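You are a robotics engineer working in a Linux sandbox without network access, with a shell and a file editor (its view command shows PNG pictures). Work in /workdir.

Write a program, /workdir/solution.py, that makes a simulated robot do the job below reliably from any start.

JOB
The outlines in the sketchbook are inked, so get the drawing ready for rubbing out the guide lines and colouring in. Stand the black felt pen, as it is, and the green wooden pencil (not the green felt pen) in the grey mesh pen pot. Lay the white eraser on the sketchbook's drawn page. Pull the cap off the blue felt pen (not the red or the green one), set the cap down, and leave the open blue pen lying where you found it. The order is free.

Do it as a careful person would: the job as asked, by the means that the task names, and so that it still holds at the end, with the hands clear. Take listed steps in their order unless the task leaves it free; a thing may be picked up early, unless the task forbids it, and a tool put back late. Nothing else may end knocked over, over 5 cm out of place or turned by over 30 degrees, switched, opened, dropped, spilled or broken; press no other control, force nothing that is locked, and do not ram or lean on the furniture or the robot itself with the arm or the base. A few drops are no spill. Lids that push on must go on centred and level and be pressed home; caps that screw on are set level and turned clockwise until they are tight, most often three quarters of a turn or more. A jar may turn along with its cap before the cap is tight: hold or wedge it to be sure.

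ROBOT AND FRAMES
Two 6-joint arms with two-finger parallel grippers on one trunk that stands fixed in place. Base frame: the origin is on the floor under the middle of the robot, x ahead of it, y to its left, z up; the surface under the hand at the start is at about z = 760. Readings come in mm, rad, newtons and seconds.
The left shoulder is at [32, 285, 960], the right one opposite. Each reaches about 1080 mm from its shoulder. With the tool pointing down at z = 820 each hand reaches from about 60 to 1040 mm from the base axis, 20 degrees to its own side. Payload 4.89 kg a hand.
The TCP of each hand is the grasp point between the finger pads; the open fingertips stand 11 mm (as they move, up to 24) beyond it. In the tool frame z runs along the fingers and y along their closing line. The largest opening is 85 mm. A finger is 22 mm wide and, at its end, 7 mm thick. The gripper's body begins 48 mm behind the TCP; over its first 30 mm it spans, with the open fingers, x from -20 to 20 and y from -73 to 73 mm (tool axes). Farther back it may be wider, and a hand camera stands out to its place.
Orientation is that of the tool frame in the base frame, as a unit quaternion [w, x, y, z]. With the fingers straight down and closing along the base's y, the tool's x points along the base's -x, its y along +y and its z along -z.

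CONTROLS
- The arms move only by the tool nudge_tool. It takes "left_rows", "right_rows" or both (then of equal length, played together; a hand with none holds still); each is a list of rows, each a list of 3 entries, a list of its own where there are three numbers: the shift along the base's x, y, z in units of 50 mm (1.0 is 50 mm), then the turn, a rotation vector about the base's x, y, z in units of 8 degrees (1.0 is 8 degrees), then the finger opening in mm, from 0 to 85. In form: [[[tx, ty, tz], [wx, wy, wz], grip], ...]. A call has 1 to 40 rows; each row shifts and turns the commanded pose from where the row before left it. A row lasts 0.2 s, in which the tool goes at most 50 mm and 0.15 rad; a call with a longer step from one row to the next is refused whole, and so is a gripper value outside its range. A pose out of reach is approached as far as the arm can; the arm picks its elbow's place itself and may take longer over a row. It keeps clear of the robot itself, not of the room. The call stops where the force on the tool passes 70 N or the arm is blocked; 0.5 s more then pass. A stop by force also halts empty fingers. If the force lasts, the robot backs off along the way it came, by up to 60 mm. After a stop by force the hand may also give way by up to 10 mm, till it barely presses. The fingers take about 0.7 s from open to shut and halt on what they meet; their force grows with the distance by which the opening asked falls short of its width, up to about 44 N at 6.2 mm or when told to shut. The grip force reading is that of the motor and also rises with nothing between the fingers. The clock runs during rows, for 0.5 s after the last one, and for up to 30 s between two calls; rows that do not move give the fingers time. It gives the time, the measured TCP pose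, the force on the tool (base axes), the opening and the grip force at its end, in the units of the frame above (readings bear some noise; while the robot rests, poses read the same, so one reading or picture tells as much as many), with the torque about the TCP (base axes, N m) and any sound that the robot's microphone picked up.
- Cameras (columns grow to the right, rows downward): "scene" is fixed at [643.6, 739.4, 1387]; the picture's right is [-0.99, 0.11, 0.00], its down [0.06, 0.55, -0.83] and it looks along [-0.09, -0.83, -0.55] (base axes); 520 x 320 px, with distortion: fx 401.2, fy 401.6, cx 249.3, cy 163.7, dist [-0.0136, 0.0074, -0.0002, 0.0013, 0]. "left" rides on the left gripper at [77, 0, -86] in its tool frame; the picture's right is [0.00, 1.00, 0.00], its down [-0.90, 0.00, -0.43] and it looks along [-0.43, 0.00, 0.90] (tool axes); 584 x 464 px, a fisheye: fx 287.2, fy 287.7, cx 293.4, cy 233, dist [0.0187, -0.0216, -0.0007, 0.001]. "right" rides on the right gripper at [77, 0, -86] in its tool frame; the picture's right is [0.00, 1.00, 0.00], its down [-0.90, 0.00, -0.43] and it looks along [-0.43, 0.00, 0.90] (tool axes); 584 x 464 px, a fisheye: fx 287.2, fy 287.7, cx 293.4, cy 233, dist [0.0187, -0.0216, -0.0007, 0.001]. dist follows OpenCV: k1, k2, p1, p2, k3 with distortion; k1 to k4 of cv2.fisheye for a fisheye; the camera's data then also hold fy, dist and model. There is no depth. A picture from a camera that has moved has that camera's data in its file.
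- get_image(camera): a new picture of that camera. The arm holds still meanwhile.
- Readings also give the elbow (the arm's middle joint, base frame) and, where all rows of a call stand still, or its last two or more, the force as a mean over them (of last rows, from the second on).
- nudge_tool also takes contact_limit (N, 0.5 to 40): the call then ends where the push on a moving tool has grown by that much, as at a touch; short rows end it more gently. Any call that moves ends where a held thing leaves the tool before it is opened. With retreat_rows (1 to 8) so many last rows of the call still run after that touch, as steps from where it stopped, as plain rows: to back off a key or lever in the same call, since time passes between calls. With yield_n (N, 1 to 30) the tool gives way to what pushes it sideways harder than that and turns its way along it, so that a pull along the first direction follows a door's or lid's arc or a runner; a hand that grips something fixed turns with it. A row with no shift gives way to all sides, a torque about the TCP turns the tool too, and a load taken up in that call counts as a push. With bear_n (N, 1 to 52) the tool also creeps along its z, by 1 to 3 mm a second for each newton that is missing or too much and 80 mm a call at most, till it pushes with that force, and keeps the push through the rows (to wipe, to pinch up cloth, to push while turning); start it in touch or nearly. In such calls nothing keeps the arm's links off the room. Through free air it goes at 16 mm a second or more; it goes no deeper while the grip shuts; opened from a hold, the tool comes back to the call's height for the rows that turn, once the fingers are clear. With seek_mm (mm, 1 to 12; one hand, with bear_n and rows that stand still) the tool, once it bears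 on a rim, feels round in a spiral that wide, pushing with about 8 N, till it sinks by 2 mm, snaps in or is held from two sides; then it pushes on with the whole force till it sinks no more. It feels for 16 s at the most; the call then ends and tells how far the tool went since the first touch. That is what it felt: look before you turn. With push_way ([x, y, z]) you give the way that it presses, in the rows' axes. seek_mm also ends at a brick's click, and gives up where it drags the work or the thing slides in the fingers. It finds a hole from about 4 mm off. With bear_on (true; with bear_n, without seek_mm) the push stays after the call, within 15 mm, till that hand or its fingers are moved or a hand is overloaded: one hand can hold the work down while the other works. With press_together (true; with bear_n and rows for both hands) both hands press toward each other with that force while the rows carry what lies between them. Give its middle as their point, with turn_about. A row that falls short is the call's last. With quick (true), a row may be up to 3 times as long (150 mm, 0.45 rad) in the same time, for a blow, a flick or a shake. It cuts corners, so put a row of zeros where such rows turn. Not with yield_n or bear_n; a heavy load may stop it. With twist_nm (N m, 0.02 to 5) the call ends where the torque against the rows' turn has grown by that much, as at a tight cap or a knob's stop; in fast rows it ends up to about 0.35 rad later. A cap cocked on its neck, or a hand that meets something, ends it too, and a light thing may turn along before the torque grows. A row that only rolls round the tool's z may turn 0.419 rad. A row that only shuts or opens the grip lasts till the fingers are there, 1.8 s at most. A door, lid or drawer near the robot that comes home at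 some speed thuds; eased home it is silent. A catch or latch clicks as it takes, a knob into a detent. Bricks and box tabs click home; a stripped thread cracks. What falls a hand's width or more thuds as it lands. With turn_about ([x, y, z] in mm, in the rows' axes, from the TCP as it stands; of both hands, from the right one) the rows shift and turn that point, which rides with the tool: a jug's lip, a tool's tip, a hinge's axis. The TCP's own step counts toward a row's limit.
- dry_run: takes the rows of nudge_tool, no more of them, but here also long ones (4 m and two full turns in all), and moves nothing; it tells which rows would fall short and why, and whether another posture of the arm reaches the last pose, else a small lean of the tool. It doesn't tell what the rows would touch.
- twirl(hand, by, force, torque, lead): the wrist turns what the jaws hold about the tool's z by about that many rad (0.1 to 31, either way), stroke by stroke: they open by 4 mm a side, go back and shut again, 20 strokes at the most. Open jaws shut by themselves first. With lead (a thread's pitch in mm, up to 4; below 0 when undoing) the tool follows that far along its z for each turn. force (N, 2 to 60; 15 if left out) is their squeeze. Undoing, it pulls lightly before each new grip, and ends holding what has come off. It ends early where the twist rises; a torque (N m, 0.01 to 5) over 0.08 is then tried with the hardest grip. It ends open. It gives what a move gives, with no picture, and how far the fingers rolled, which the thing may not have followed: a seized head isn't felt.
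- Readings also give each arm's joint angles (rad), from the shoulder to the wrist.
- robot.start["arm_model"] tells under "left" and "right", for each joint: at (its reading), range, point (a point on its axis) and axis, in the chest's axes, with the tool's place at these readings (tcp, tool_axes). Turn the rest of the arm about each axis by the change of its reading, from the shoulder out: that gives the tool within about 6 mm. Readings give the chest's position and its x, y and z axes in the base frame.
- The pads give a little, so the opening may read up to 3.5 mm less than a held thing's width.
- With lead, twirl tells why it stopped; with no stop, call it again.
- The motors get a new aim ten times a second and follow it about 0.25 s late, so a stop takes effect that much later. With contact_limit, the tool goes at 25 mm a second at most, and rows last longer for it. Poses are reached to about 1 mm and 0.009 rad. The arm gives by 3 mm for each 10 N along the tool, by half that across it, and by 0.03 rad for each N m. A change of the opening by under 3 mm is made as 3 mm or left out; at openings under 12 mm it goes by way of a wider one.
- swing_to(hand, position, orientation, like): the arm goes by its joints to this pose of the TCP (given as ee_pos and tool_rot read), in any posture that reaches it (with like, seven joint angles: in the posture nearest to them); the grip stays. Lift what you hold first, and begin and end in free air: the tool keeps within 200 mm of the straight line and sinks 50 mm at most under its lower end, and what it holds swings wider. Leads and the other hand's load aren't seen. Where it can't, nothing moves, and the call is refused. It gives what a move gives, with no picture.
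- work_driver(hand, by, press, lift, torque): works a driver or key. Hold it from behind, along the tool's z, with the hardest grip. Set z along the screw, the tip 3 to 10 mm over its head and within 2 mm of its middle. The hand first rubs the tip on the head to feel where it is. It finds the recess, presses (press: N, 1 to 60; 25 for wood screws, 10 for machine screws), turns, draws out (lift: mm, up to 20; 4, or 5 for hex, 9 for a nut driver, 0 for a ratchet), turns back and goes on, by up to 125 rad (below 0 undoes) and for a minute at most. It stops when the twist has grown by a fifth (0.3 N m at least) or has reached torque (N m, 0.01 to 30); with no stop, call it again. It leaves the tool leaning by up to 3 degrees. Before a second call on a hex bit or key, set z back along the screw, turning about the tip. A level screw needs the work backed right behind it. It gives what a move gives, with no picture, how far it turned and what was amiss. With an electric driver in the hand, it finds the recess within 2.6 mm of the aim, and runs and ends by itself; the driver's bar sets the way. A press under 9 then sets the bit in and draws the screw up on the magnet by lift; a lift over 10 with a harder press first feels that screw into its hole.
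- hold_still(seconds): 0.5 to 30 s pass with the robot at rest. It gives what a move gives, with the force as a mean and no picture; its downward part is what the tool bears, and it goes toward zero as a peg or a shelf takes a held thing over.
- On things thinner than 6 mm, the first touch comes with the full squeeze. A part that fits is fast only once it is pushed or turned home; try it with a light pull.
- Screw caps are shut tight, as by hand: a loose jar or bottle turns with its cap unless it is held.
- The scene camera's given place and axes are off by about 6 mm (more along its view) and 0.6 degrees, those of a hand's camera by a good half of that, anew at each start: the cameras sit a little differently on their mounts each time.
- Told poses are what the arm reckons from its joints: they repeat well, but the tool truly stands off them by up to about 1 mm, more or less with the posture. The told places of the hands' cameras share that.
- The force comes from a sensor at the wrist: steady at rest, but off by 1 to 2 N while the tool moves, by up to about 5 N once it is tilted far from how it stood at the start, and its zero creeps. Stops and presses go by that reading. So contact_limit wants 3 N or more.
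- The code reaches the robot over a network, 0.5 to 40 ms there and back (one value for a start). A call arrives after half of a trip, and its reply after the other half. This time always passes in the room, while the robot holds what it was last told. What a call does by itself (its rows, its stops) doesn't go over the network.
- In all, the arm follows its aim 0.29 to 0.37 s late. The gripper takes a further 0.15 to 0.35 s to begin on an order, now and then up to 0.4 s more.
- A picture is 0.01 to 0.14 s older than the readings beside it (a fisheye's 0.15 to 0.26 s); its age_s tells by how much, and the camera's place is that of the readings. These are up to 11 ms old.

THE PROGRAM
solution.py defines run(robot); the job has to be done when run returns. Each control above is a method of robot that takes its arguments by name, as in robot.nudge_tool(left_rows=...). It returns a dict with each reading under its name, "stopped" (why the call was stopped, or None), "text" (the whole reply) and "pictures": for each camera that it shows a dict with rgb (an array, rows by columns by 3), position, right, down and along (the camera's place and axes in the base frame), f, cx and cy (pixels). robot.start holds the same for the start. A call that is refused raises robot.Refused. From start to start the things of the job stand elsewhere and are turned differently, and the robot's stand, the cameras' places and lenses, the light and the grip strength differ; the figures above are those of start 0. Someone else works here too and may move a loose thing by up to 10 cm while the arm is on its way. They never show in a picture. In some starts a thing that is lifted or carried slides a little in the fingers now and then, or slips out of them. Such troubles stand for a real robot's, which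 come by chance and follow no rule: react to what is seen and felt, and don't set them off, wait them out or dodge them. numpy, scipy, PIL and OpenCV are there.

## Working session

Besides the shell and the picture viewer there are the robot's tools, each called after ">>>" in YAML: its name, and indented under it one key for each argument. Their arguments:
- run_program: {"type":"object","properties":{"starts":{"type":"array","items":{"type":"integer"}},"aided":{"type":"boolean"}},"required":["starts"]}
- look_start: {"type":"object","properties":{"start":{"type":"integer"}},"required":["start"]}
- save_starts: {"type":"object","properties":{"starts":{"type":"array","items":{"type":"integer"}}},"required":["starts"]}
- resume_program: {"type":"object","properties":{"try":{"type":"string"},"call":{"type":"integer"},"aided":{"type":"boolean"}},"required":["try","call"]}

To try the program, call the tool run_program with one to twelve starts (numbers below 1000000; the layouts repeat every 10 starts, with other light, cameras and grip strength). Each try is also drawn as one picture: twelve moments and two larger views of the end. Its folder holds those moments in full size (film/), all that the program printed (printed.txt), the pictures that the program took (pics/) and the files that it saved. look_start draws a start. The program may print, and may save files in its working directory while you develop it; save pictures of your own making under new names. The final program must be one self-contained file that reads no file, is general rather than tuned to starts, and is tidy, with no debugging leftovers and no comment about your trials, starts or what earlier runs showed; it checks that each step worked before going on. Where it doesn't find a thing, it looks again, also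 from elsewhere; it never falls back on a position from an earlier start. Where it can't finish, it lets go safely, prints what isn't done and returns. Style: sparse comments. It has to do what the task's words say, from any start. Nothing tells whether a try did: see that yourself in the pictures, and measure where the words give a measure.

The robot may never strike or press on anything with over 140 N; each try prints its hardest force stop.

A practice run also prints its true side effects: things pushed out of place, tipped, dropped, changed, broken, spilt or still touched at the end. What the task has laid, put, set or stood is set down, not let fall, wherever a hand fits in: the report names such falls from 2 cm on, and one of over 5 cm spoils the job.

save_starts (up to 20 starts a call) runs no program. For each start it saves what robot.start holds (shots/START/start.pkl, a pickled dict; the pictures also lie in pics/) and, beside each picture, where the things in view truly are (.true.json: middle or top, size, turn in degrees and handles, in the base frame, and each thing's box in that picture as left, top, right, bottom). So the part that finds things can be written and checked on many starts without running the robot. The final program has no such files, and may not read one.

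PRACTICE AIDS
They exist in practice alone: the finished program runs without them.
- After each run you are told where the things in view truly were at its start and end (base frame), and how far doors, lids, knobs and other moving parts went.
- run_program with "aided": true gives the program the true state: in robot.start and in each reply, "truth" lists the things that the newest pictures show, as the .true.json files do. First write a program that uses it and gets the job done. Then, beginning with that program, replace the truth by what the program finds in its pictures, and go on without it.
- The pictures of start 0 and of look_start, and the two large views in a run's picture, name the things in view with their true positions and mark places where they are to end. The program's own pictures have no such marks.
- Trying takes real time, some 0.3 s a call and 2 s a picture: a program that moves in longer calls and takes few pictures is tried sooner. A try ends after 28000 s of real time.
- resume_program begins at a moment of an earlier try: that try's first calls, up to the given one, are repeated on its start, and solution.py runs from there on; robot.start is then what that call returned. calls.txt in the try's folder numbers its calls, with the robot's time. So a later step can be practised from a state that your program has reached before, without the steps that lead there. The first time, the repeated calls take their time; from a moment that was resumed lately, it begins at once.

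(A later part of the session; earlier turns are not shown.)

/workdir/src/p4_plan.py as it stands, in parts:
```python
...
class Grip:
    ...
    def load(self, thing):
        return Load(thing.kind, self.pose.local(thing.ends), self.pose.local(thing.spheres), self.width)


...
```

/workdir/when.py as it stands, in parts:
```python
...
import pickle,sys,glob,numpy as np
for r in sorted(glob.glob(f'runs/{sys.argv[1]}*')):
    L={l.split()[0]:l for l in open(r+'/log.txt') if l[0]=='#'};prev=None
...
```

View /workdir/tmp/m.png

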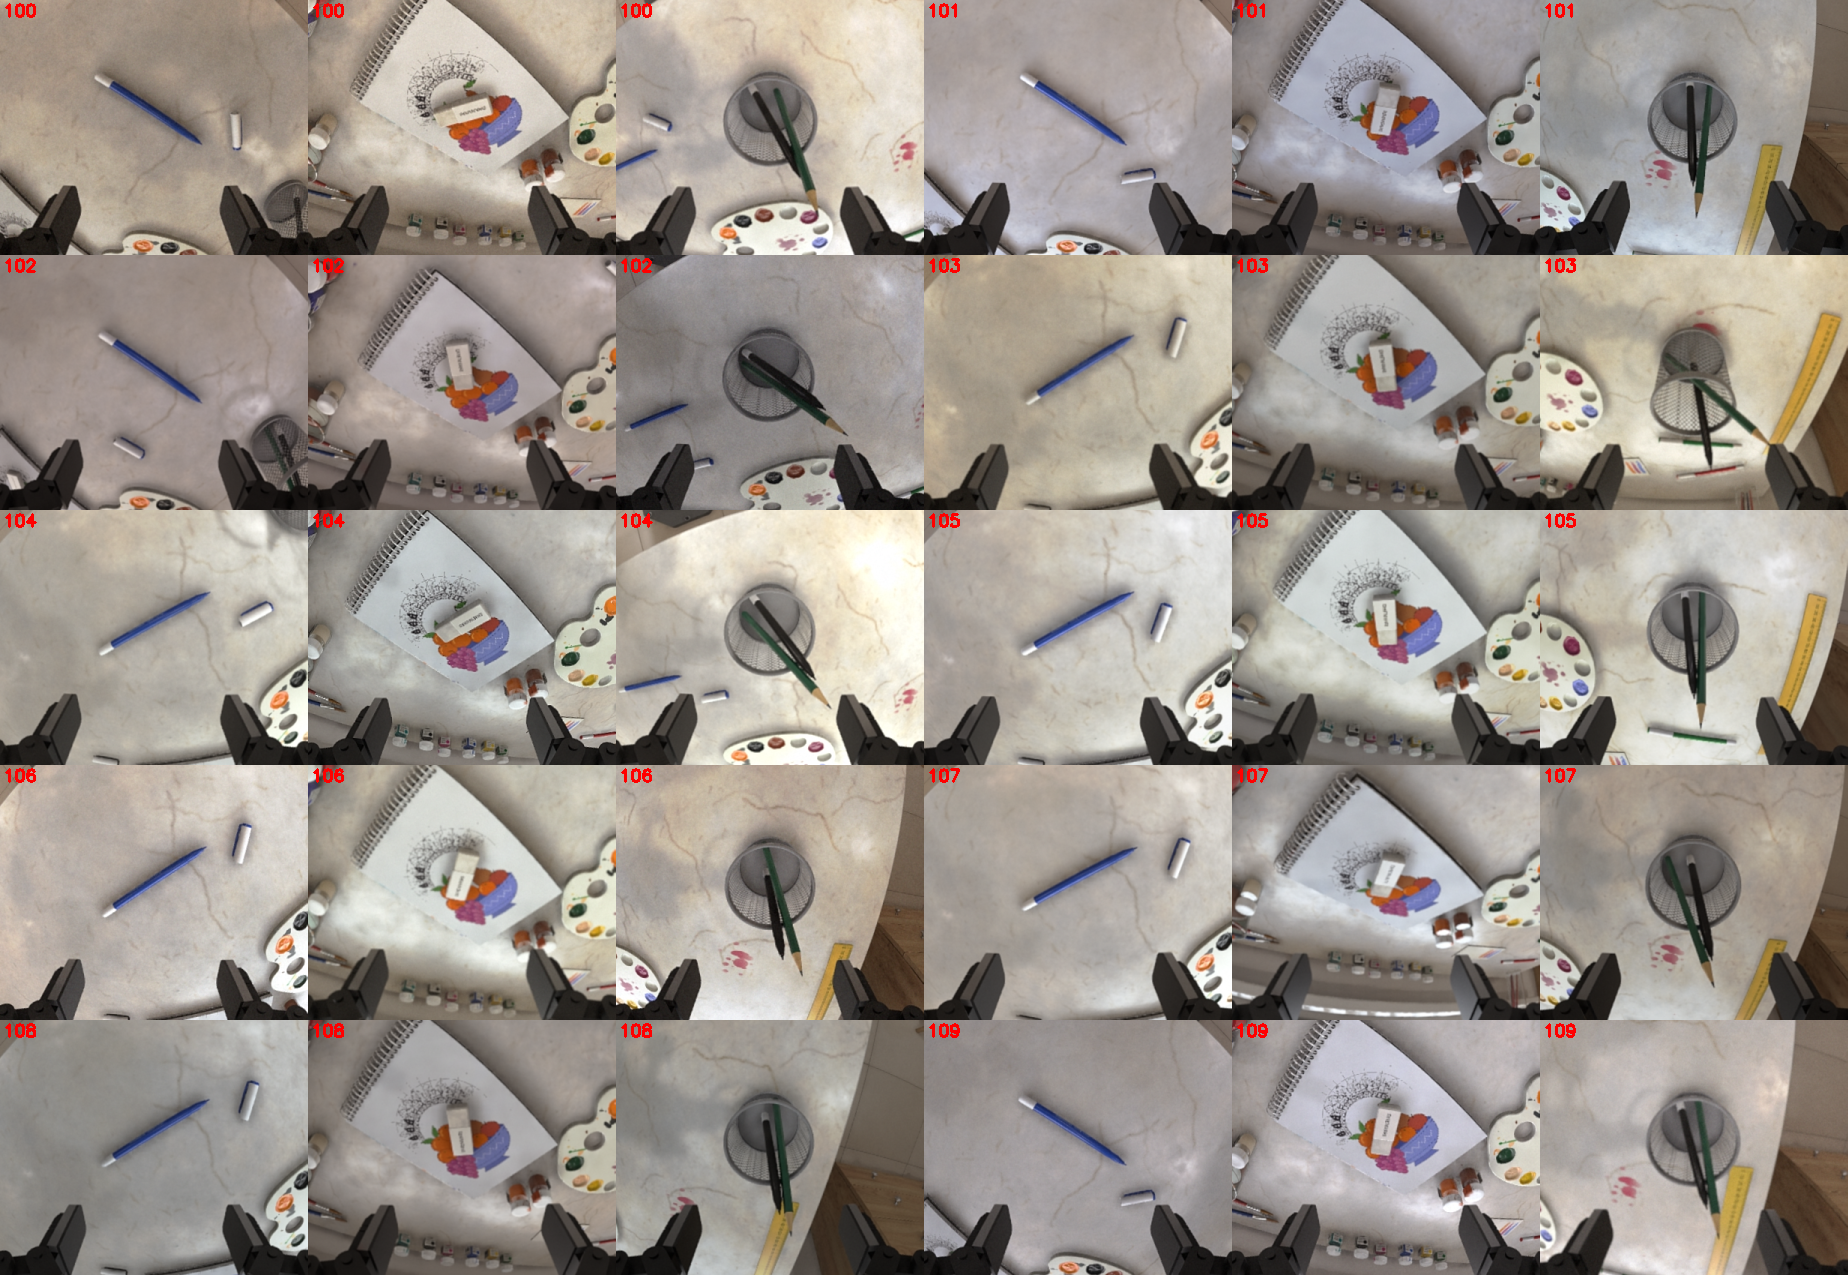

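>>> run_program:
  starts: [5120,73341,208472,9913,450064,31785,877206,6427,190358,64019,333330,712347]

```text
start 5120: the program ran to its end; ended at 1303 s after 717 calls; force stops 0; side effects: palette was pushed out of place; eraser was dropped, not set down; eraser was let fall 6 cm into its place; picture: runs/011_start5120/film.png
truly, at the start (base frame, mm): felt pen middle [868.0, -109.0, 781.0], turned -137.0 degrees; pen pot top [625.0, 204.0, 764.0], turned 10.0 degrees; drawing pencil middle [555.0, -400.0, 764.0], turned -90.0 degrees; eraser middle [546.0, 220.0, 766.0], turned -78.0 degrees; sketchbook middle [924.0, -126.0, 770.0], turned -111.0 degrees; felt pen middle [621.0, -49.0, 765.0], turned 0.0 degrees; pen pot middle [625.0, 204.0, 809.0], turned 10.0 degrees; pen cap middle [781.0, -232.0, 765.0], turned -43.0 degrees; paint jar lid middle [838.0, -302.0, 799.0], turned -73.0 degrees; red paint jar middle [838.0, -302.0, 781.0], turned -73.0 degrees; pen cap middle [621.0, 19.0, 765.0], turned 0.0 degrees; paint jar lid middle [871.0, -320.0, 799.0], turned -113.0 degrees; mobile phone middle [830.0, -467.0, 765.0], turned -127.0 degrees; violet paint jar middle [871.0, -320.0, 781.0], turned -113.0 degrees; water spray trigger middle [740.0, -700.0, 940.0], turned to -0.0 degrees (shut 0.0, open 20.0); paint jar lid middle [907.0, -336.0, 766.0], turned -70.0 degrees
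truly, at the end (base frame, mm): felt pen middle [635.0, 202.0, 825.0], turned 4.0 degrees; pen pot top [625.0, 204.0, 764.0], turned 10.0 degrees; drawing pencil middle [639.0, 218.0, 838.0], turned -23.0 degrees; eraser middle [593.0, 254.0, 766.0], turned -145.0 degrees; sketchbook middle [924.0, -126.0, 770.0], turned -111.0 degrees; felt pen middle [626.0, -49.0, 764.0], turned 179.0 degrees; pen pot middle [625.0, 204.0, 809.0], turned 10.0 degrees; water spray trigger middle [740.0, -700.0, 940.0], turned to -0.0 degrees (shut 0.0, open 20.0); water spray middle [735.0, -730.0, 872.0], turned -100.0 degrees; mobile phone middle [830.0, -467.0, 765.0], turned -127.0 degrees
truly, parts that move: water spray trigger turns from 0 (shut) to 20 (open) degrees: -0 at the start, -0 to -0 on the way, -0 at the end; lamp head turns from 0 (shut) to 75 (open) degrees: -0 at the start, -0 to -0 on the way, -0 at the end; painted page turns from 0 (shut) to 181 (open) degrees: -0 at the start, -0 to -0 on the way, -0 at the end; second page turns from 0 (shut) to 181 (open) degrees: -0 at the start, -0 to -0 on the way, -0 at the end; third page turns from 0 (shut) to 181 (open) degrees: -0 at the start, -0 to -0 on the way, -0 at the end; phone volume key slides from 0 (shut) to 1 (open) mm: -0 at the start, -0 to -0 on the way, -0 at the end
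laying the eraser on the page: the eraser slipped out of the right hand
laying the eraser on the page: the eraser is no longer where it was
laying the eraser on the page: the left hand missed the eraser
laying the eraser on the page: the left hand missed the eraser
laying the eraser on the page: the left hand missed the eraser
laying the eraser on the page: the eraser is no longer where it was
laying the eraser on the page: the left hand missed the eraser
laying the eraser on the page: the eraser is not to be found
laying the eraser on the page: the eraser is not to be found
laying the eraser on the page: the eraser is not to be found
laying the eraser on the page: the eraser is not to be found
laying the eraser on the page: the eraser is not to be found
laying the eraser on the page: the eraser is no longer where it was
laying the eraser on the page: the left hand missed the eraser
laying the eraser on the page: the eraser is not to be found
Not done: laying the eraser on the page

start 73341: the program ran to its end; ended at 294 s after 127 calls; force stops 0; side effects: none; picture: runs/011_start73341/film.png
truly, at the start (base frame, mm): felt pen middle [868.0, -109.0, 781.0], turned -137.0 degrees; pen pot top [664.0, 430.0, 764.0], turned 151.0 degrees; drawing pencil middle [555.0, -400.0, 764.0], turned -90.0 degrees; eraser middle [610.0, 284.0, 766.0], turned -134.0 degrees; sketchbook middle [924.0, -126.0, 770.0], turned -111.0 degrees; felt pen middle [621.0, -49.0, 765.0], turned 0.0 degrees; pen cap middle [781.0, -232.0, 765.0], turned -43.0 degrees; paint jar lid middle [838.0, -302.0, 799.0], turned -73.0 degrees; red paint jar middle [838.0, -302.0, 781.0], turned -73.0 degrees; paint jar lid middle [871.0, -320.0, 799.0], turned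 -113.0 degrees; violet paint jar middle [871.0, -320.0, 781.0], turned -113.0 degrees; paint jar lid middle [907.0, -336.0, 766.0], turned -70.0 degrees; pen cap middle [621.0, 19.0, 765.0], turned 0.0 degrees; pen pot middle [664.0, 430.0, 809.0], turned 151.0 degrees; mobile phone middle [830.0, -467.0, 765.0], turned -127.0 degrees; painted page middle [922.0, -118.0, 776.0], turned to -0.0 degrees (shut 0.0, open 181.0)
truly, at the end (base frame, mm): felt pen middle [685.0, 428.0, 832.0], turned 8.0 degrees; pen pot top [664.0, 430.0, 764.0], turned 151.0 degrees; drawing pencil middle [681.0, 439.0, 837.0], turned -25.0 degrees; eraser middle [927.0, -117.0, 782.0], turned -172.0 degrees; sketchbook middle [924.0, -126.0, 770.0], turned -111.0 degrees; felt pen middle [628.0, -49.0, 765.0], turned 178.0 degrees; pen pot middle [664.0, 430.0, 809.0], turned 151.0 degrees; water spray middle [735.0, -730.0, 872.0], turned -100.0 degrees; mobile phone middle [830.0, -467.0, 765.0], turned -127.0 degrees
truly, parts that move: painted page turns from 0 (shut) to 181 (open) degrees: -0 at the start, -0 to -0 on the way, -0 at the end; lamp head turns from 0 (shut) to 75 (open) degrees: -0 at the start, -0 to -0 on the way, -0 at the end; second page turns from 0 (shut) to 181 (open) degrees: -0 at the start, -0 to -0 on the way, -0 at the end; third page turns from 0 (shut) to 181 (open) degrees: -0 at the start, -0 to -0 on the way, -0 at the end; water spray trigger turns from 0 (shut) to 20 (open) degrees: -0 at the start, -0 to -0 on the way, -0 at the end
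laying the eraser on the page: the eraser is no longer where it was
Done.

start 208472: the program ran to its end; ended at 306 s after 128 calls; force stops 0; side effects: none; picture: runs/011_start208472/film.png
truly, at the start (base frame, mm): felt pen middle [918.0, -59.0, 781.0], turned -137.0 degrees; pen pot top [652.0, 204.0, 764.0], turned -172.0 degrees; drawing pencil middle [605.0, -350.0, 764.0], turned -90.0 degrees; eraser middle [745.0, 145.0, 766.0], turned 175.0 degrees; sketchbook middle [974.0, -76.0, 770.0], turned -111.0 degrees; felt pen middle [671.0, 1.0, 765.0], turned 0.0 degrees; pen pot middle [652.0, 204.0, 809.0], turned -172.0 degrees; pen cap middle [671.0, 69.0, 765.0], turned 0.0 degrees; pen cap middle [831.0, -182.0, 765.0], turned -43.0 degrees; paint jar lid middle [888.0, -252.0, 799.0], turned -73.0 degrees; red paint jar middle [888.0, -252.0, 781.0], turned -73.0 degrees; paint jar lid middle [921.0, -270.0, 799.0], turned -113.0 degrees; paint palette middle [913.0, 172.0, 764.0], turned -90.0 degrees; violet paint jar middle [921.0, -270.0, 781.0], turned -113.0 degrees
truly, at the end (base frame, mm): felt pen middle [670.0, 218.0, 833.0], turned 7.0 degrees; pen pot top [652.0, 204.0, 764.0], turned -172.0 degrees; drawing pencil middle [667.0, 199.0, 836.0], turned -45.0 degrees; eraser middle [972.0, -72.0, 782.0], turned 108.0 degrees; sketchbook middle [974.0, -76.0, 770.0], turned -111.0 degrees; felt pen middle [676.0, 2.0, 764.0], turned 179.0 degrees; water spray trigger middle [790.0, -650.0, 940.0], turned to -0.0 degrees (shut 0.0, open 20.0); pen pot middle [652.0, 204.0, 809.0], turned -172.0 degrees; water spray middle [785.0, -680.0, 872.0], turned -100.0 degrees
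truly, parts that move: water spray trigger turns from 0 (shut) to 20 (open) degrees: -0 at the start, -0 to -0 on the way, -0 at the end; lamp head turns from 0 (shut) to 75 (open) degrees: -0 at the start, -0 to -0 on the way, -0 at the end; painted page turns from 0 (shut) to 181 (open) degrees: -0 at the start, -0 to -0 on the way, -0 at the end; second page turns from 0 (shut) to 181 (open) degrees: -0 at the start, -0 to -0 on the way, -0 at the end; third page turns from 0 (shut) to 181 (open) degrees: -0 at the start, -0 to -0 on the way, -0 at the end
Done.

start 9913: the program ran to its end; ended at 283 s after 117 calls; force stops 0; side effects: none; picture: runs/011_start9913/film.png
truly, at the start (base frame, mm): felt pen middle [918.0, -59.0, 781.0], turned -137.0 degrees; pen pot top [848.0, 423.0, 764.0], turned -161.0 degrees; drawing pencil middle [605.0, -350.0, 764.0], turned -90.0 degrees; eraser middle [799.0, -72.0, 766.0], turned -95.0 degrees; sketchbook middle [974.0, -76.0, 770.0], turned -111.0 degrees; felt pen middle [671.0, 2.0, 765.0], turned 0.0 degrees; pen cap middle [671.0, 69.0, 765.0], turned 0.0 degrees; pen pot middle [848.0, 423.0, 809.0], turned -161.0 degrees; paint palette middle [913.0, 172.0, 764.0], turned -90.0 degrees; pen cap middle [831.0, -182.0, 765.0], turned -43.0 degrees; paint jar lid middle [888.0, -252.0, 799.0], turned -73.0 degrees
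truly, at the end (base frame, mm): felt pen middle [867.0, 428.0, 831.0], turned -7.0 degrees; pen pot top [848.0, 423.0, 764.0], turned -161.0 degrees; drawing pencil middle [841.0, 440.0, 837.0], turned -12.0 degrees; eraser middle [972.0, -70.0, 782.0], turned 29.0 degrees; sketchbook middle [974.0, -76.0, 770.0], turned -111.0 degrees; felt pen middle [670.0, 2.0, 765.0], turned -1.0 degrees; water spray middle [785.0, -680.0, 872.0], turned -100.0 degrees; pen pot middle [848.0, 423.0, 809.0], turned -161.0 degrees
truly, parts that move: lamp head turns from 0 (shut) to 75 (open) degrees: -0 at the start, -0 to -0 on the way, -0 at the end; water spray trigger turns from 0 (shut) to 20 (open) degrees: -0 at the start, -0 to -0 on the way, -0 at the end; painted page turns from 0 (shut) to 181 (open) degrees: -0 at the start, -0 to -0 on the way, -0 at the end; third page turns from 0 (shut) to 181 (open) degrees: -0 at the start, -0 to -0 on the way, -0 at the end; second page turns from 0 (shut) to 181 (open) degrees: -0 at the start, -0 to -0 on the way, -0 at the end
Done.

start 450064: the program ran to its end; ended at 337 s after 144 calls; force stops 0; side effects: none; picture: runs/011_start450064/film.png
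truly, at the start (base frame, mm): felt pen middle [918.0, -9.0, 781.0], turned -137.0 degrees; pen pot top [619.0, 275.0, 764.0], turned -84.0 degrees; drawing pencil middle [605.0, -300.0, 764.0], turned -90.0 degrees; eraser middle [763.0, 264.0, 766.0], turned -81.0 degrees; sketchbook middle [974.0, -26.0, 770.0], turned -111.0 degrees; felt pen middle [671.0, 51.0, 765.0], turned 0.0 degrees; pen pot middle [619.0, 275.0, 809.0], turned -84.0 degrees; pen cap middle [671.0, 119.0, 765.0], turned 0.0 degrees
truly, at the end (base frame, mm): felt pen middle [615.0, 279.0, 823.0], turned 67.0 degrees; pen pot top [619.0, 275.0, 764.0], turned -84.0 degrees; drawing pencil middle [635.0, 265.0, 837.0], turned -42.0 degrees; eraser middle [970.0, -15.0, 782.0], turned 48.0 degrees; sketchbook middle [974.0, -26.0, 770.0], turned -111.0 degrees; felt pen middle [673.0, 52.0, 764.0], turned 178.0 degrees; pen pot middle [619.0, 275.0, 809.0], turned -84.0 degrees; water spray trigger middle [790.0, -600.0, 940.0], turned to -0.0 degrees (shut 0.0, open 20.0); water spray middle [785.0, -630.0, 872.0], turned -100.0 degrees
truly, parts that move: water spray trigger turns from 0 (shut) to 20 (open) degrees: -0 at the start, -0 to -0 on the way, -0 at the end; painted page turns from 0 (shut) to 181 (open) degrees: -0 at the start, -0 to -0 on the way, -0 at the end; third page turns from 0 (shut) to 181 (open) degrees: -0 at the start, -0 to -0 on the way, -0 at the end; second page turns from 0 (shut) to 181 (open) degrees: -0 at the start, -0 to -0 on the way, -0 at the end
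laying the eraser on the page: the eraser is no longer where it was
Done.

start 31785: the program ran to its end; ended at 326 s after 138 calls; force stops 0; side effects: none; picture: runs/011_start31785/film.png
truly, at the start (base frame, mm): felt pen middle [918.0, -9.0, 781.0], turned -137.0 degrees; pen pot top [818.0, 474.0, 764.0], turned 62.0 degrees; drawing pencil middle [605.0, -300.0, 764.0], turned -90.0 degrees; eraser middle [671.0, 195.0, 766.0], turned 37.0 degrees; sketchbook middle [974.0, -26.0, 770.0], turned -111.0 degrees; felt pen middle [671.0, 52.0, 765.0], turned 0.0 degrees; pen cap middle [671.0, 119.0, 765.0], turned 0.0 degrees; pen cap middle [831.0, -132.0, 765.0], turned -43.0 degrees; paint jar lid middle [888.0, -202.0, 799.0], turned -73.0 degrees
truly, at the end (base frame, mm): felt pen middle [836.0, 473.0, 830.0], turned 69.0 degrees; pen pot top [818.0, 474.0, 764.0], turned 62.0 degrees; drawing pencil middle [830.0, 463.0, 836.0], turned 85.0 degrees; eraser middle [978.0, -16.0, 782.0], turned 29.0 degrees; sketchbook middle [974.0, -26.0, 770.0], turned -111.0 degrees; felt pen middle [673.0, 52.0, 764.0], turned 178.0 degrees; water spray trigger middle [790.0, -600.0, 940.0], turned to -0.0 degrees (shut 0.0, open 20.0); water spray middle [785.0, -630.0, 872.0], turned -100.0 degrees; pen pot middle [818.0, 474.0, 809.0], turned 62.0 degrees
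truly, parts that move: water spray trigger turns from 0 (shut) to 20 (open) degrees: -0 at the start, -0 to -0 on the way, -0 at the end; lamp head turns from 0 (shut) to 75 (open) degrees: -0 at the start, -0 to -0 on the way, -0 at the end; painted page turns from 0 (shut) to 181 (open) degrees: -0 at the start, -0 to -0 on the way, -0 at the end; second page turns from 0 (shut) to 181 (open) degrees: -0 at the start, -0 to -0 on the way, -0 at the end; third page turns from 0 (shut) to 181 (open) degrees: -0 at the start, -0 to -0 on the way, -0 at the end; phone volume key slides from 0 (shut) to 1 (open) mm: -0 at the start, -0 to -0 on the way, -0 at the end
Done.

start 877206: the program ran to its end; ended at 279 s after 117 calls; force stops 0; side effects: none; picture: runs/011_start877206/film.png
truly, at the start (base frame, mm): felt pen middle [868.0, -59.0, 781.0], turned -137.0 degrees; pen pot top [617.0, 471.0, 764.0], turned -17.0 degrees; drawing pencil middle [555.0, -350.0, 764.0], turned -90.0 degrees; eraser middle [561.0, 215.0, 766.0], turned 163.0 degrees; sketchbook middle [924.0, -76.0, 770.0], turned -111.0 degrees; felt pen middle [621.0, 1.0, 765.0], turned 0.0 degrees; pen pot middle [617.0, 471.0, 809.0], turned -17.0 degrees; paint jar lid middle [838.0, -252.0, 799.0], turned -73.0 degrees; pen cap middle [781.0, -182.0, 765.0], turned -43.0 degrees; red paint jar middle [838.0, -252.0, 781.0], turned -73.0 degrees; paint jar lid middle [871.0, -270.0, 799.0], turned -113.0 degrees; pen cap middle [621.0, 69.0, 765.0], turned 0.0 degrees; violet paint jar middle [871.0, -270.0, 781.0], turned -113.0 degrees; mobile phone middle [830.0, -417.0, 765.0], turned -127.0 degrees; paint jar lid middle [907.0, -286.0, 766.0], turned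 -70.0 degrees; paint palette middle [863.0, 172.0, 764.0], turned -90.0 degrees
truly, at the end (base frame, mm): felt pen middle [623.0, 477.0, 825.0], turned 5.0 degrees; pen pot top [617.0, 471.0, 764.0], turned -17.0 degrees; drawing pencil middle [631.0, 474.0, 840.0], turned 32.0 degrees; eraser middle [928.0, -70.0, 782.0], turned -171.0 degrees; sketchbook middle [924.0, -76.0, 770.0], turned -111.0 degrees; felt pen middle [625.0, 1.0, 764.0], turned 179.0 degrees; pen pot middle [617.0, 471.0, 809.0], turned -17.0 degrees; water spray trigger middle [740.0, -650.0, 940.0], turned to -0.0 degrees (shut 0.0, open 20.0); water spray middle [735.0, -680.0, 872.0], turned -100.0 degrees; mobile phone middle [830.0, -417.0, 765.0], turned -127.0 degrees
truly, parts that move: water spray trigger turns from 0 (shut) to 20 (open) degrees: -0 at the start, -0 to -0 on the way, -0 at the end; lamp head turns from 0 (shut) to 75 (open) degrees: -0 at the start, -0 to -0 on the way, -0 at the end; painted page turns from 0 (shut) to 181 (open) degrees: -0 at the start, -0 to -0 on the way, -0 at the end; second page turns from 0 (shut) to 181 (open) degrees: -0 at the start, -0 to -0 on the way, -0 at the end; third page turns from 0 (shut) to 181 (open) degrees: -0 at the start, -0 to -0 on the way, -0 at the end
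Done.

start 6427: the program ran to its end; ended at 310 s after 132 calls; force stops 0; side effects: none; picture: runs/011_start6427/film.png
truly, at the start (base frame, mm): felt pen middle [968.0, -9.0, 781.0], turned -137.0 degrees; pen pot top [730.0, 505.0, 764.0], turned 140.0 degrees; drawing pencil middle [655.0, -300.0, 764.0], turned -90.0 degrees; eraser middle [780.0, -40.0, 766.0], turned 71.0 degrees; sketchbook middle [1024.0, -26.0, 770.0], turned -111.0 degrees; felt pen middle [721.0, 51.0, 765.0], turned 0.0 degrees; paint jar lid middle [938.0, -202.0, 799.0], turned -73.0 degrees; pen cap middle [881.0, -132.0, 765.0], turned -43.0 degrees; red paint jar middle [938.0, -202.0, 781.0], turned -73.0 degrees; pen pot middle [730.0, 505.0, 809.0], turned 140.0 degrees; paint jar lid middle [971.0, -220.0, 799.0], turned -113.0 degrees; mobile phone middle [930.0, -367.0, 765.0], turned -127.0 degrees; violet paint jar middle [971.0, -220.0, 781.0], turned -113.0 degrees; pen cap middle [721.0, 119.0, 765.0], turned 0.0 degrees; paint jar lid middle [1007.0, -236.0, 766.0], turned -70.0 degrees; water spray trigger middle [840.0, -600.0, 940.0], turned to -0.0 degrees (shut 0.0, open 20.0)
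truly, at the end (base frame, mm): felt pen middle [739.0, 506.0, 825.0], turned 1.0 degrees; pen pot top [730.0, 505.0, 764.0], turned 140.0 degrees; drawing pencil middle [743.0, 518.0, 837.0], turned 137.0 degrees; eraser middle [985.0, -25.0, 782.0], turned 29.0 degrees; sketchbook middle [1024.0, -26.0, 770.0], turned -111.0 degrees; felt pen middle [722.0, 52.0, 764.0], turned -1.0 degrees; pen pot middle [730.0, 505.0, 809.0], turned 140.0 degrees; water spray trigger middle [840.0, -600.0, 940.0], turned to -0.0 degrees (shut 0.0, open 20.0); water spray middle [835.0, -630.0, 872.0], turned -100.0 degrees
truly, parts that move: water spray trigger turns from 0 (shut) to 20 (open) degrees: -0 at the start, -0 to -0 on the way, -0 at the end; painted page turns from 0 (shut) to 181 (open) degrees: -0 at the start, -0 to -0 on the way, -0 at the end; second page turns from 0 (shut) to 181 (open) degrees: -0 at the start, -0 to -0 on the way, -0 at the end; third page turns from 0 (shut) to 181 (open) degrees: -0 at the start, -0 to -0 on the way, -0 at the end; phone volume key slides from 0 (shut) to 1 (open) mm: -0 at the start, -0 to -0 on the way, -0 at the end
Done.

start 190358: the program ran to its end; ended at 285 s after 118 calls; force stops 0; side effects: none; picture: runs/011_start190358/film.png
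truly, at the start (base frame, mm): felt pen middle [918.0, -59.0, 781.0], turned -137.0 degrees; pen pot top [661.0, 543.0, 764.0], turned -11.0 degrees; drawing pencil middle [605.0, -350.0, 764.0], turned -90.0 degrees; eraser middle [596.0, 99.0, 766.0], turned -39.0 degrees; sketchbook middle [974.0, -76.0, 770.0], turned -111.0 degrees; felt pen middle [671.0, 1.0, 765.0], turned 0.0 degrees; pen cap middle [671.0, 69.0, 765.0], turned 0.0 degrees; pen cap middle [831.0, -182.0, 765.0], turned -43.0 degrees; paint jar lid middle [888.0, -252.0, 799.0], turned -73.0 degrees; red paint jar middle [888.0, -252.0, 781.0], turned -73.0 degrees; paint jar lid middle [921.0, -270.0, 799.0], turned -113.0 degrees; violet paint jar middle [921.0, -270.0, 781.0], turned -113.0 degrees; pen pot middle [661.0, 543.0, 809.0], turned -11.0 degrees
truly, at the end (base frame, mm): felt pen middle [680.0, 548.0, 831.0], turned -2.0 degrees; pen pot top [661.0, 543.0, 764.0], turned -11.0 degrees; drawing pencil middle [677.0, 555.0, 844.0], turned 92.0 degrees; eraser middle [971.0, -67.0, 782.0], turned -151.0 degrees; sketchbook middle [974.0, -76.0, 770.0], turned -111.0 degrees; felt pen middle [677.0, 1.0, 764.0], turned 178.0 degrees; pen pot middle [661.0, 543.0, 809.0], turned -11.0 degrees; water spray trigger middle [790.0, -650.0, 940.0], turned to -0.0 degrees (shut 0.0, open 20.0); water spray middle [785.0, -680.0, 872.0], turned -100.0 degrees
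truly, parts that move: water spray trigger turns from 0 (shut) to 20 (open) degrees: -0 at the start, -0 to -0 on the way, -0 at the end; lamp head turns from 0 (shut) to 75 (open) degrees: -0 at the start, -0 to -0 on the way, -0 at the end; painted page turns from 0 (shut) to 181 (open) degrees: -0 at the start, -0 to -0 on the way, -0 at the end; third page turns from 0 (shut) to 181 (open) degrees: -0 at the start, -0 to -0 on the way, -0 at the end; second page turns from 0 (shut) to 181 (open) degrees: -0 at the start, -0 to -0 on the way, -0 at the end
Done.

start 64019: the program ran to its end; ended at 281 s after 125 calls; force stops 0; side effects: none; picture: runs/011_start64019/film.png
truly, at the start (base frame, mm): felt pen middle [918.0, -109.0, 781.0], turned -137.0 degrees; pen pot top [718.0, 476.0, 764.0], turned 104.0 degrees; drawing pencil middle [605.0, -400.0, 764.0], turned -90.0 degrees; eraser middle [750.0, -139.0, 766.0], turned -26.0 degrees; sketchbook middle [974.0, -126.0, 770.0], turned -111.0 degrees; felt pen middle [671.0, -49.0, 765.0], turned 0.0 degrees; pen cap middle [671.0, 19.0, 765.0], turned 0.0 degrees; pen pot middle [718.0, 476.0, 809.0], turned 104.0 degrees; paint palette middle [913.0, 122.0, 764.0], turned -90.0 degrees; pen cap middle [831.0, -232.0, 765.0], turned -43.0 degrees; paint jar lid middle [888.0, -302.0, 799.0], turned -73.0 degrees; red paint jar middle [888.0, -302.0, 781.0], turned -73.0 degrees; paint jar lid middle [921.0, -320.0, 799.0], turned -113.0 degrees; violet paint jar middle [921.0, -320.0, 781.0], turned -113.0 degrees; pen cap middle [1027.0, 332.0, 765.0], turned 172.0 degrees; mobile phone middle [880.0, -467.0, 765.0], turned -127.0 degrees
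truly, at the end (base frame, mm): felt pen middle [721.0, 485.0, 826.0], turned -4.0 degrees; pen pot top [718.0, 476.0, 764.0], turned 104.0 degrees; drawing pencil middle [735.0, 483.0, 837.0], turned 58.0 degrees; eraser middle [972.0, -122.0, 782.0], turned -131.0 degrees; sketchbook middle [974.0, -126.0, 770.0], turned -111.0 degrees; felt pen middle [674.0, -49.0, 764.0], turned 179.0 degrees; pen pot middle [718.0, 476.0, 809.0], turned 104.0 degrees; water spray trigger middle [790.0, -700.0, 940.0], turned to -0.0 degrees (shut 0.0, open 20.0)
truly, parts that move: water spray trigger turns from 0 (shut) to 20 (open) degrees: -0 at the start, -0 to -0 on the way, -0 at the end; painted page turns from 0 (shut) to 181 (open) degrees: -0 at the start, -0 to -0 on the way, -0 at the end; second page turns from 0 (shut) to 181 (open) degrees: -0 at the start, -0 to -0 on the way, -0 at the end; third page turns from 0 (shut) to 181 (open) degrees: -0 at the start, -0 to -0 on the way, -0 at the end; phone volume key slides from 0 (shut) to 1 (open) mm: -0 at the start, -0 to -0 on the way, -0 at the end
laying the eraser on the page: the eraser is no longer where it was
Done.

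start 333330: the program ran to its end; ended at 322 s after 132 calls; force stops 0; side effects: none; picture: runs/011_start333330/film.png
truly, at the start (base frame, mm): felt pen middle [868.0, -109.0, 781.0], turned -137.0 degrees; pen pot top [625.0, 204.0, 764.0], turned 10.0 degrees; drawing pencil middle [555.0, -400.0, 764.0], turned -90.0 degrees; eraser middle [546.0, 220.0, 766.0], turned -78.0 degrees; sketchbook middle [924.0, -126.0, 770.0], turned -111.0 degrees; felt pen middle [621.0, -49.0, 765.0], turned 0.0 degrees; pen pot middle [625.0, 204.0, 809.0], turned 10.0 degrees; paint jar lid middle [838.0, -302.0, 799.0], turned -73.0 degrees; pen cap middle [781.0, -232.0, 765.0], turned -43.0 degrees; paint jar lid middle [871.0, -320.0, 799.0], turned -113.0 degrees; red paint jar middle [838.0, -302.0, 781.0], turned -73.0 degrees; violet paint jar middle [871.0, -320.0, 781.0], turned -113.0 degrees; pen cap middle [621.0, 19.0, 765.0], turned 0.0 degrees; mobile phone middle [830.0, -467.0, 765.0], turned -127.0 degrees; paint jar lid middle [907.0, -336.0, 766.0], turned -70.0 degrees; lamp head middle [1024.0, -402.0, 1002.0], turned to -0.0 degrees (shut 0.0, open 75.0)
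truly, at the end (base frame, mm): felt pen middle [633.0, 211.0, 826.0], turned 34.0 degrees; pen pot top [625.0, 204.0, 764.0], turned 10.0 degrees; drawing pencil middle [639.0, 208.0, 840.0], turned 97.0 degrees; eraser middle [923.0, -114.0, 782.0], turned -111.0 degrees; sketchbook middle [924.0, -126.0, 770.0], turned -111.0 degrees; felt pen middle [623.0, -49.0, 765.0], turned -2.0 degrees; pen pot middle [625.0, 204.0, 809.0], turned 10.0 degrees; water spray trigger middle [740.0, -700.0, 940.0], turned to -0.0 degrees (shut 0.0, open 20.0); water spray middle [735.0, -730.0, 872.0], turned -100.0 degrees; mobile phone middle [830.0, -467.0, 765.0], turned -127.0 degrees
truly, parts that move: lamp head turns from 0 (shut) to 75 (open) degrees: -0 at the start, -0 to -0 on the way, -0 at the end; painted page turns from 0 (shut) to 181 (open) degrees: -0 at the start, -0 to -0 on the way, -0 at the end; second page turns from 0 (shut) to 181 (open) degrees: -0 at the start, -0 to -0 on the way, -0 at the end; water spray trigger turns from 0 (shut) to 20 (open) degrees: -0 at the start, -0 to -0 on the way, -0 at the end; third page turns from 0 (shut) to 181 (open) degrees: -0 at the start, -0 to -0 on the way, -0 at the end
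laying the eraser on the page: the eraser is no longer where it was
Done.

start 712347: the program ran to its end; ended at 318 s after 132 calls; force stops 0; side effects: none; picture: runs/011_start712347/film.png
truly, at the start (base frame, mm): felt pen middle [968.0, -9.0, 781.0], turned -137.0 degrees; pen pot top [730.0, 505.0, 764.0], turned 140.0 degrees; drawing pencil middle [655.0, -300.0, 764.0], turned -90.0 degrees; eraser middle [780.0, -40.0, 766.0], turned 71.0 degrees; sketchbook middle [1024.0, -26.0, 770.0], turned -111.0 degrees; felt pen middle [721.0, 51.0, 765.0], turned 0.0 degrees; pen cap middle [721.0, 119.0, 765.0], turned 0.0 degrees; pen pot middle [730.0, 505.0, 809.0], turned 140.0 degrees; paint palette middle [963.0, 222.0, 764.0], turned -90.0 degrees; pen cap middle [881.0, -132.0, 765.0], turned -43.0 degrees; paint jar lid middle [1067.0, 131.0, 799.0], turned -82.0 degrees
truly, at the end (base frame, mm): felt pen middle [748.0, 513.0, 831.0], turned 29.0 degrees; pen pot top [730.0, 505.0, 764.0], turned 140.0 degrees; drawing pencil middle [749.0, 501.0, 837.0], turned 59.0 degrees; eraser middle [987.0, -24.0, 782.0], turned 30.0 degrees; sketchbook middle [1024.0, -26.0, 770.0], turned -111.0 degrees; felt pen middle [721.0, 51.0, 764.0], turned -1.0 degrees; pen pot middle [730.0, 505.0, 809.0], turned 140.0 degrees; water spray trigger middle [840.0, -600.0, 940.0], turned to -0.0 degrees (shut 0.0, open 20.0); water spray middle [835.0, -630.0, 872.0], turned -100.0 degrees
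truly, parts that move: water spray trigger turns from 0 (shut) to 20 (open) degrees: -0 at the start, -0 to -0 on the way, -0 at the end; painted page turns from 0 (shut) to 181 (open) degrees: -0 at the start, -0 to -0 on the way, -0 at the end; second page turns from 0 (shut) to 181 (open) degrees: -0 at the start, -0 to -0 on the way, -0 at the end; third page turns from 0 (shut) to 181 (open) degrees: -0 at the start, -0 to -0 on the way, -0 at the end; phone volume key slides from 0 (shut) to 1 (open) mm: -0 at the start, -0 to -0 on the way, -0 at the end
Done.
```

```bash
cd /workdir; head -5 runs/011_start5120/calls.txt | cut -c1-300; sed -n 66,125p runs/011_start5120/calls.txt | cut -c1-150; ls runs/011_start5120/pics/*.png | xargs -n1 basename | sed 's/.png//' | head -60 | tr '\n' ' '
```

```text
1 2.0 s nudge_tool
2 2.0 s get_image
3 4.5 s nudge_tool
4 4.5 s get_image
5 6.8 s nudge_tool
66 164.3 s nudge_tool
67 164.3 s get_image
68 166.5 s nudge_tool
69 169.3 s nudge_tool
70 173.5 s nudge_tool
71 173.5 s get_image
72 177.1 s nudge_tool
73 178.5 s nudge_tool
74 180.2 s nudge_tool
75 182.3 s nudge_tool
76 186.2 s nudge_tool
77 186.2 s get_image
78 189.7 s nudge_tool
79 189.7 s get_image
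80 191.7 s nudge_tool
81 191.7 s get_image
82 195.1 s nudge_tool
83 195.1 s get_image
84 198.0 s nudge_tool
85 198.0 s get_image
86 200.5 s nudge_tool
87 200.5 s get_image
88 204.5 s nudge_tool
89 204.5 s get_image
90 207.8 s nudge_tool
91 210.4 s nudge_tool
92 210.4 s get_image
93 212.9 s nudge_tool
94 212.9 s get_image
95 219.5 s nudge_tool
96 219.5 s get_image
97 221.6 s nudge_tool
98 221.6 s get_image
99 224.9 s nudge_tool
100 224.9 s get_image
101 229.0 s nudge_tool
102 229.0 s get_image
103 231.0 s nudge_tool
104 231.0 s get_image
105 233.2 s nudge_tool
106 233.2 s get_image
107 236.0 s nudge_tool
108 236.0 s get_image
109 240.0 s nudge_tool
110 240.0 s get_image
111 242.9 s nudge_tool
112 242.9 s get_image
113 247.5 s nudge_tool
114 247.5 s get_image
115 250.2 s nudge_tool
116 250.2 s get_image
117 252.8 s nudge_tool
118 252.8 s get_image
119 258.6 s nudge_tool
120 258.6 s get_image
121 261.3 s nudge_tool
122 261.3 s get_image
123 264.4 s nudge_tool
124 267.7 s nudge_tool
125 267.7 s get_image
000_left 000_right 000_scene 002_right 004_right 007_left 011_left 013_left 017_right 021_right 046_right 050_left 053_right 058_left 074_right 077_right 083_left 085_right 088_left 093_right 100_right 102_left 104_left 106_left 109_right 111_right 113_left 117_left 119_left 121_left 124_left 126_left 128_left 130_left 132_left 135_right 137_right 139_left 142_left 144_left 146_left 148_left 151_left 154_left 156_left 159_left 162_right 164_left 167_left 175_right 177_left 179_left 181_left 183_right 186_right 188_left 191_left 193_left 196_left 198_left 
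```

View /workdir/runs/011_start5120/film.png

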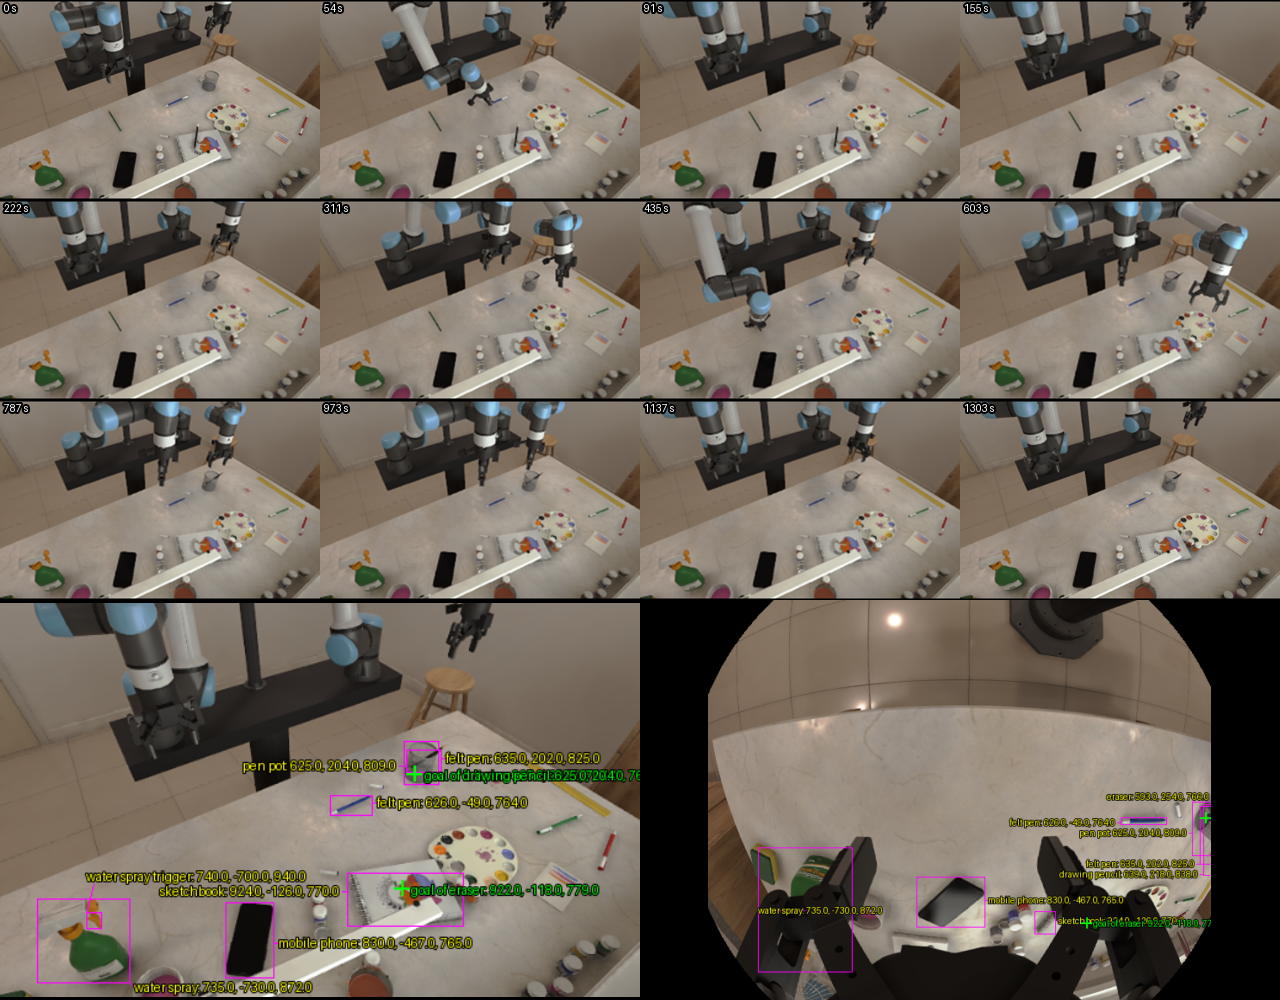

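```bash
cd /workdir; export PYTHONPATH=$PYTHONPATH:/workdir; cat > pshow.py <<'E'
# pshow.py RUN cols scale n..: the program's own pictures by number -> tmp/m.png
import sys,cv2,numpy as np,glob,json
run=glob.glob(f'runs/{sys.argv[1]}*')[0];cols=int(sys.argv[2]);sc=float(sys.argv[3]);T=[]
for i in map(int,sys.argv[4:]):
    f=glob.glob(f'{run}/pics/{i:03d}_*.png')[0];t=cv2.resize(cv2.imread(f)[:380,60:530],None,fx=sc,fy=sc,interpolation=cv2.INTER_AREA)
    cv2.putText(t,f"{i} {np.round(json.load(open(f[:-3]+'json'))['position']).astype(int).tolist()}",(3,14),0,.45,(0,0,255));T.append(t)
while len(T)%cols:T.append(0*T[0])
cv2.imwrite('tmp/m.png',np.vstack([np.hstack(T[i:i+cols]) for i in range(0,len(T),cols)]))
E
cat runs/011_start5120/pics/093_right.json | head -c 600; python3 pshow.py 011_start5120 3 0.9 88 93 102 104 106 113 117 126 148
```

```text
{"position": [554.6, 194.2, 919.9], "right": [-0.9756, -0.2194, -0.0052], "down": [-0.2165, 0.9585, 0.1856], "along": [-0.0358, 0.1822, -0.9826], "f": 287.2, "cx": 293.4, "cy": 233.0, "fy": 287.7, "dist": [0.0187, -0.0216, -0.0007, 0.001], "model": "fisheye", "age_s": 0.243}
```

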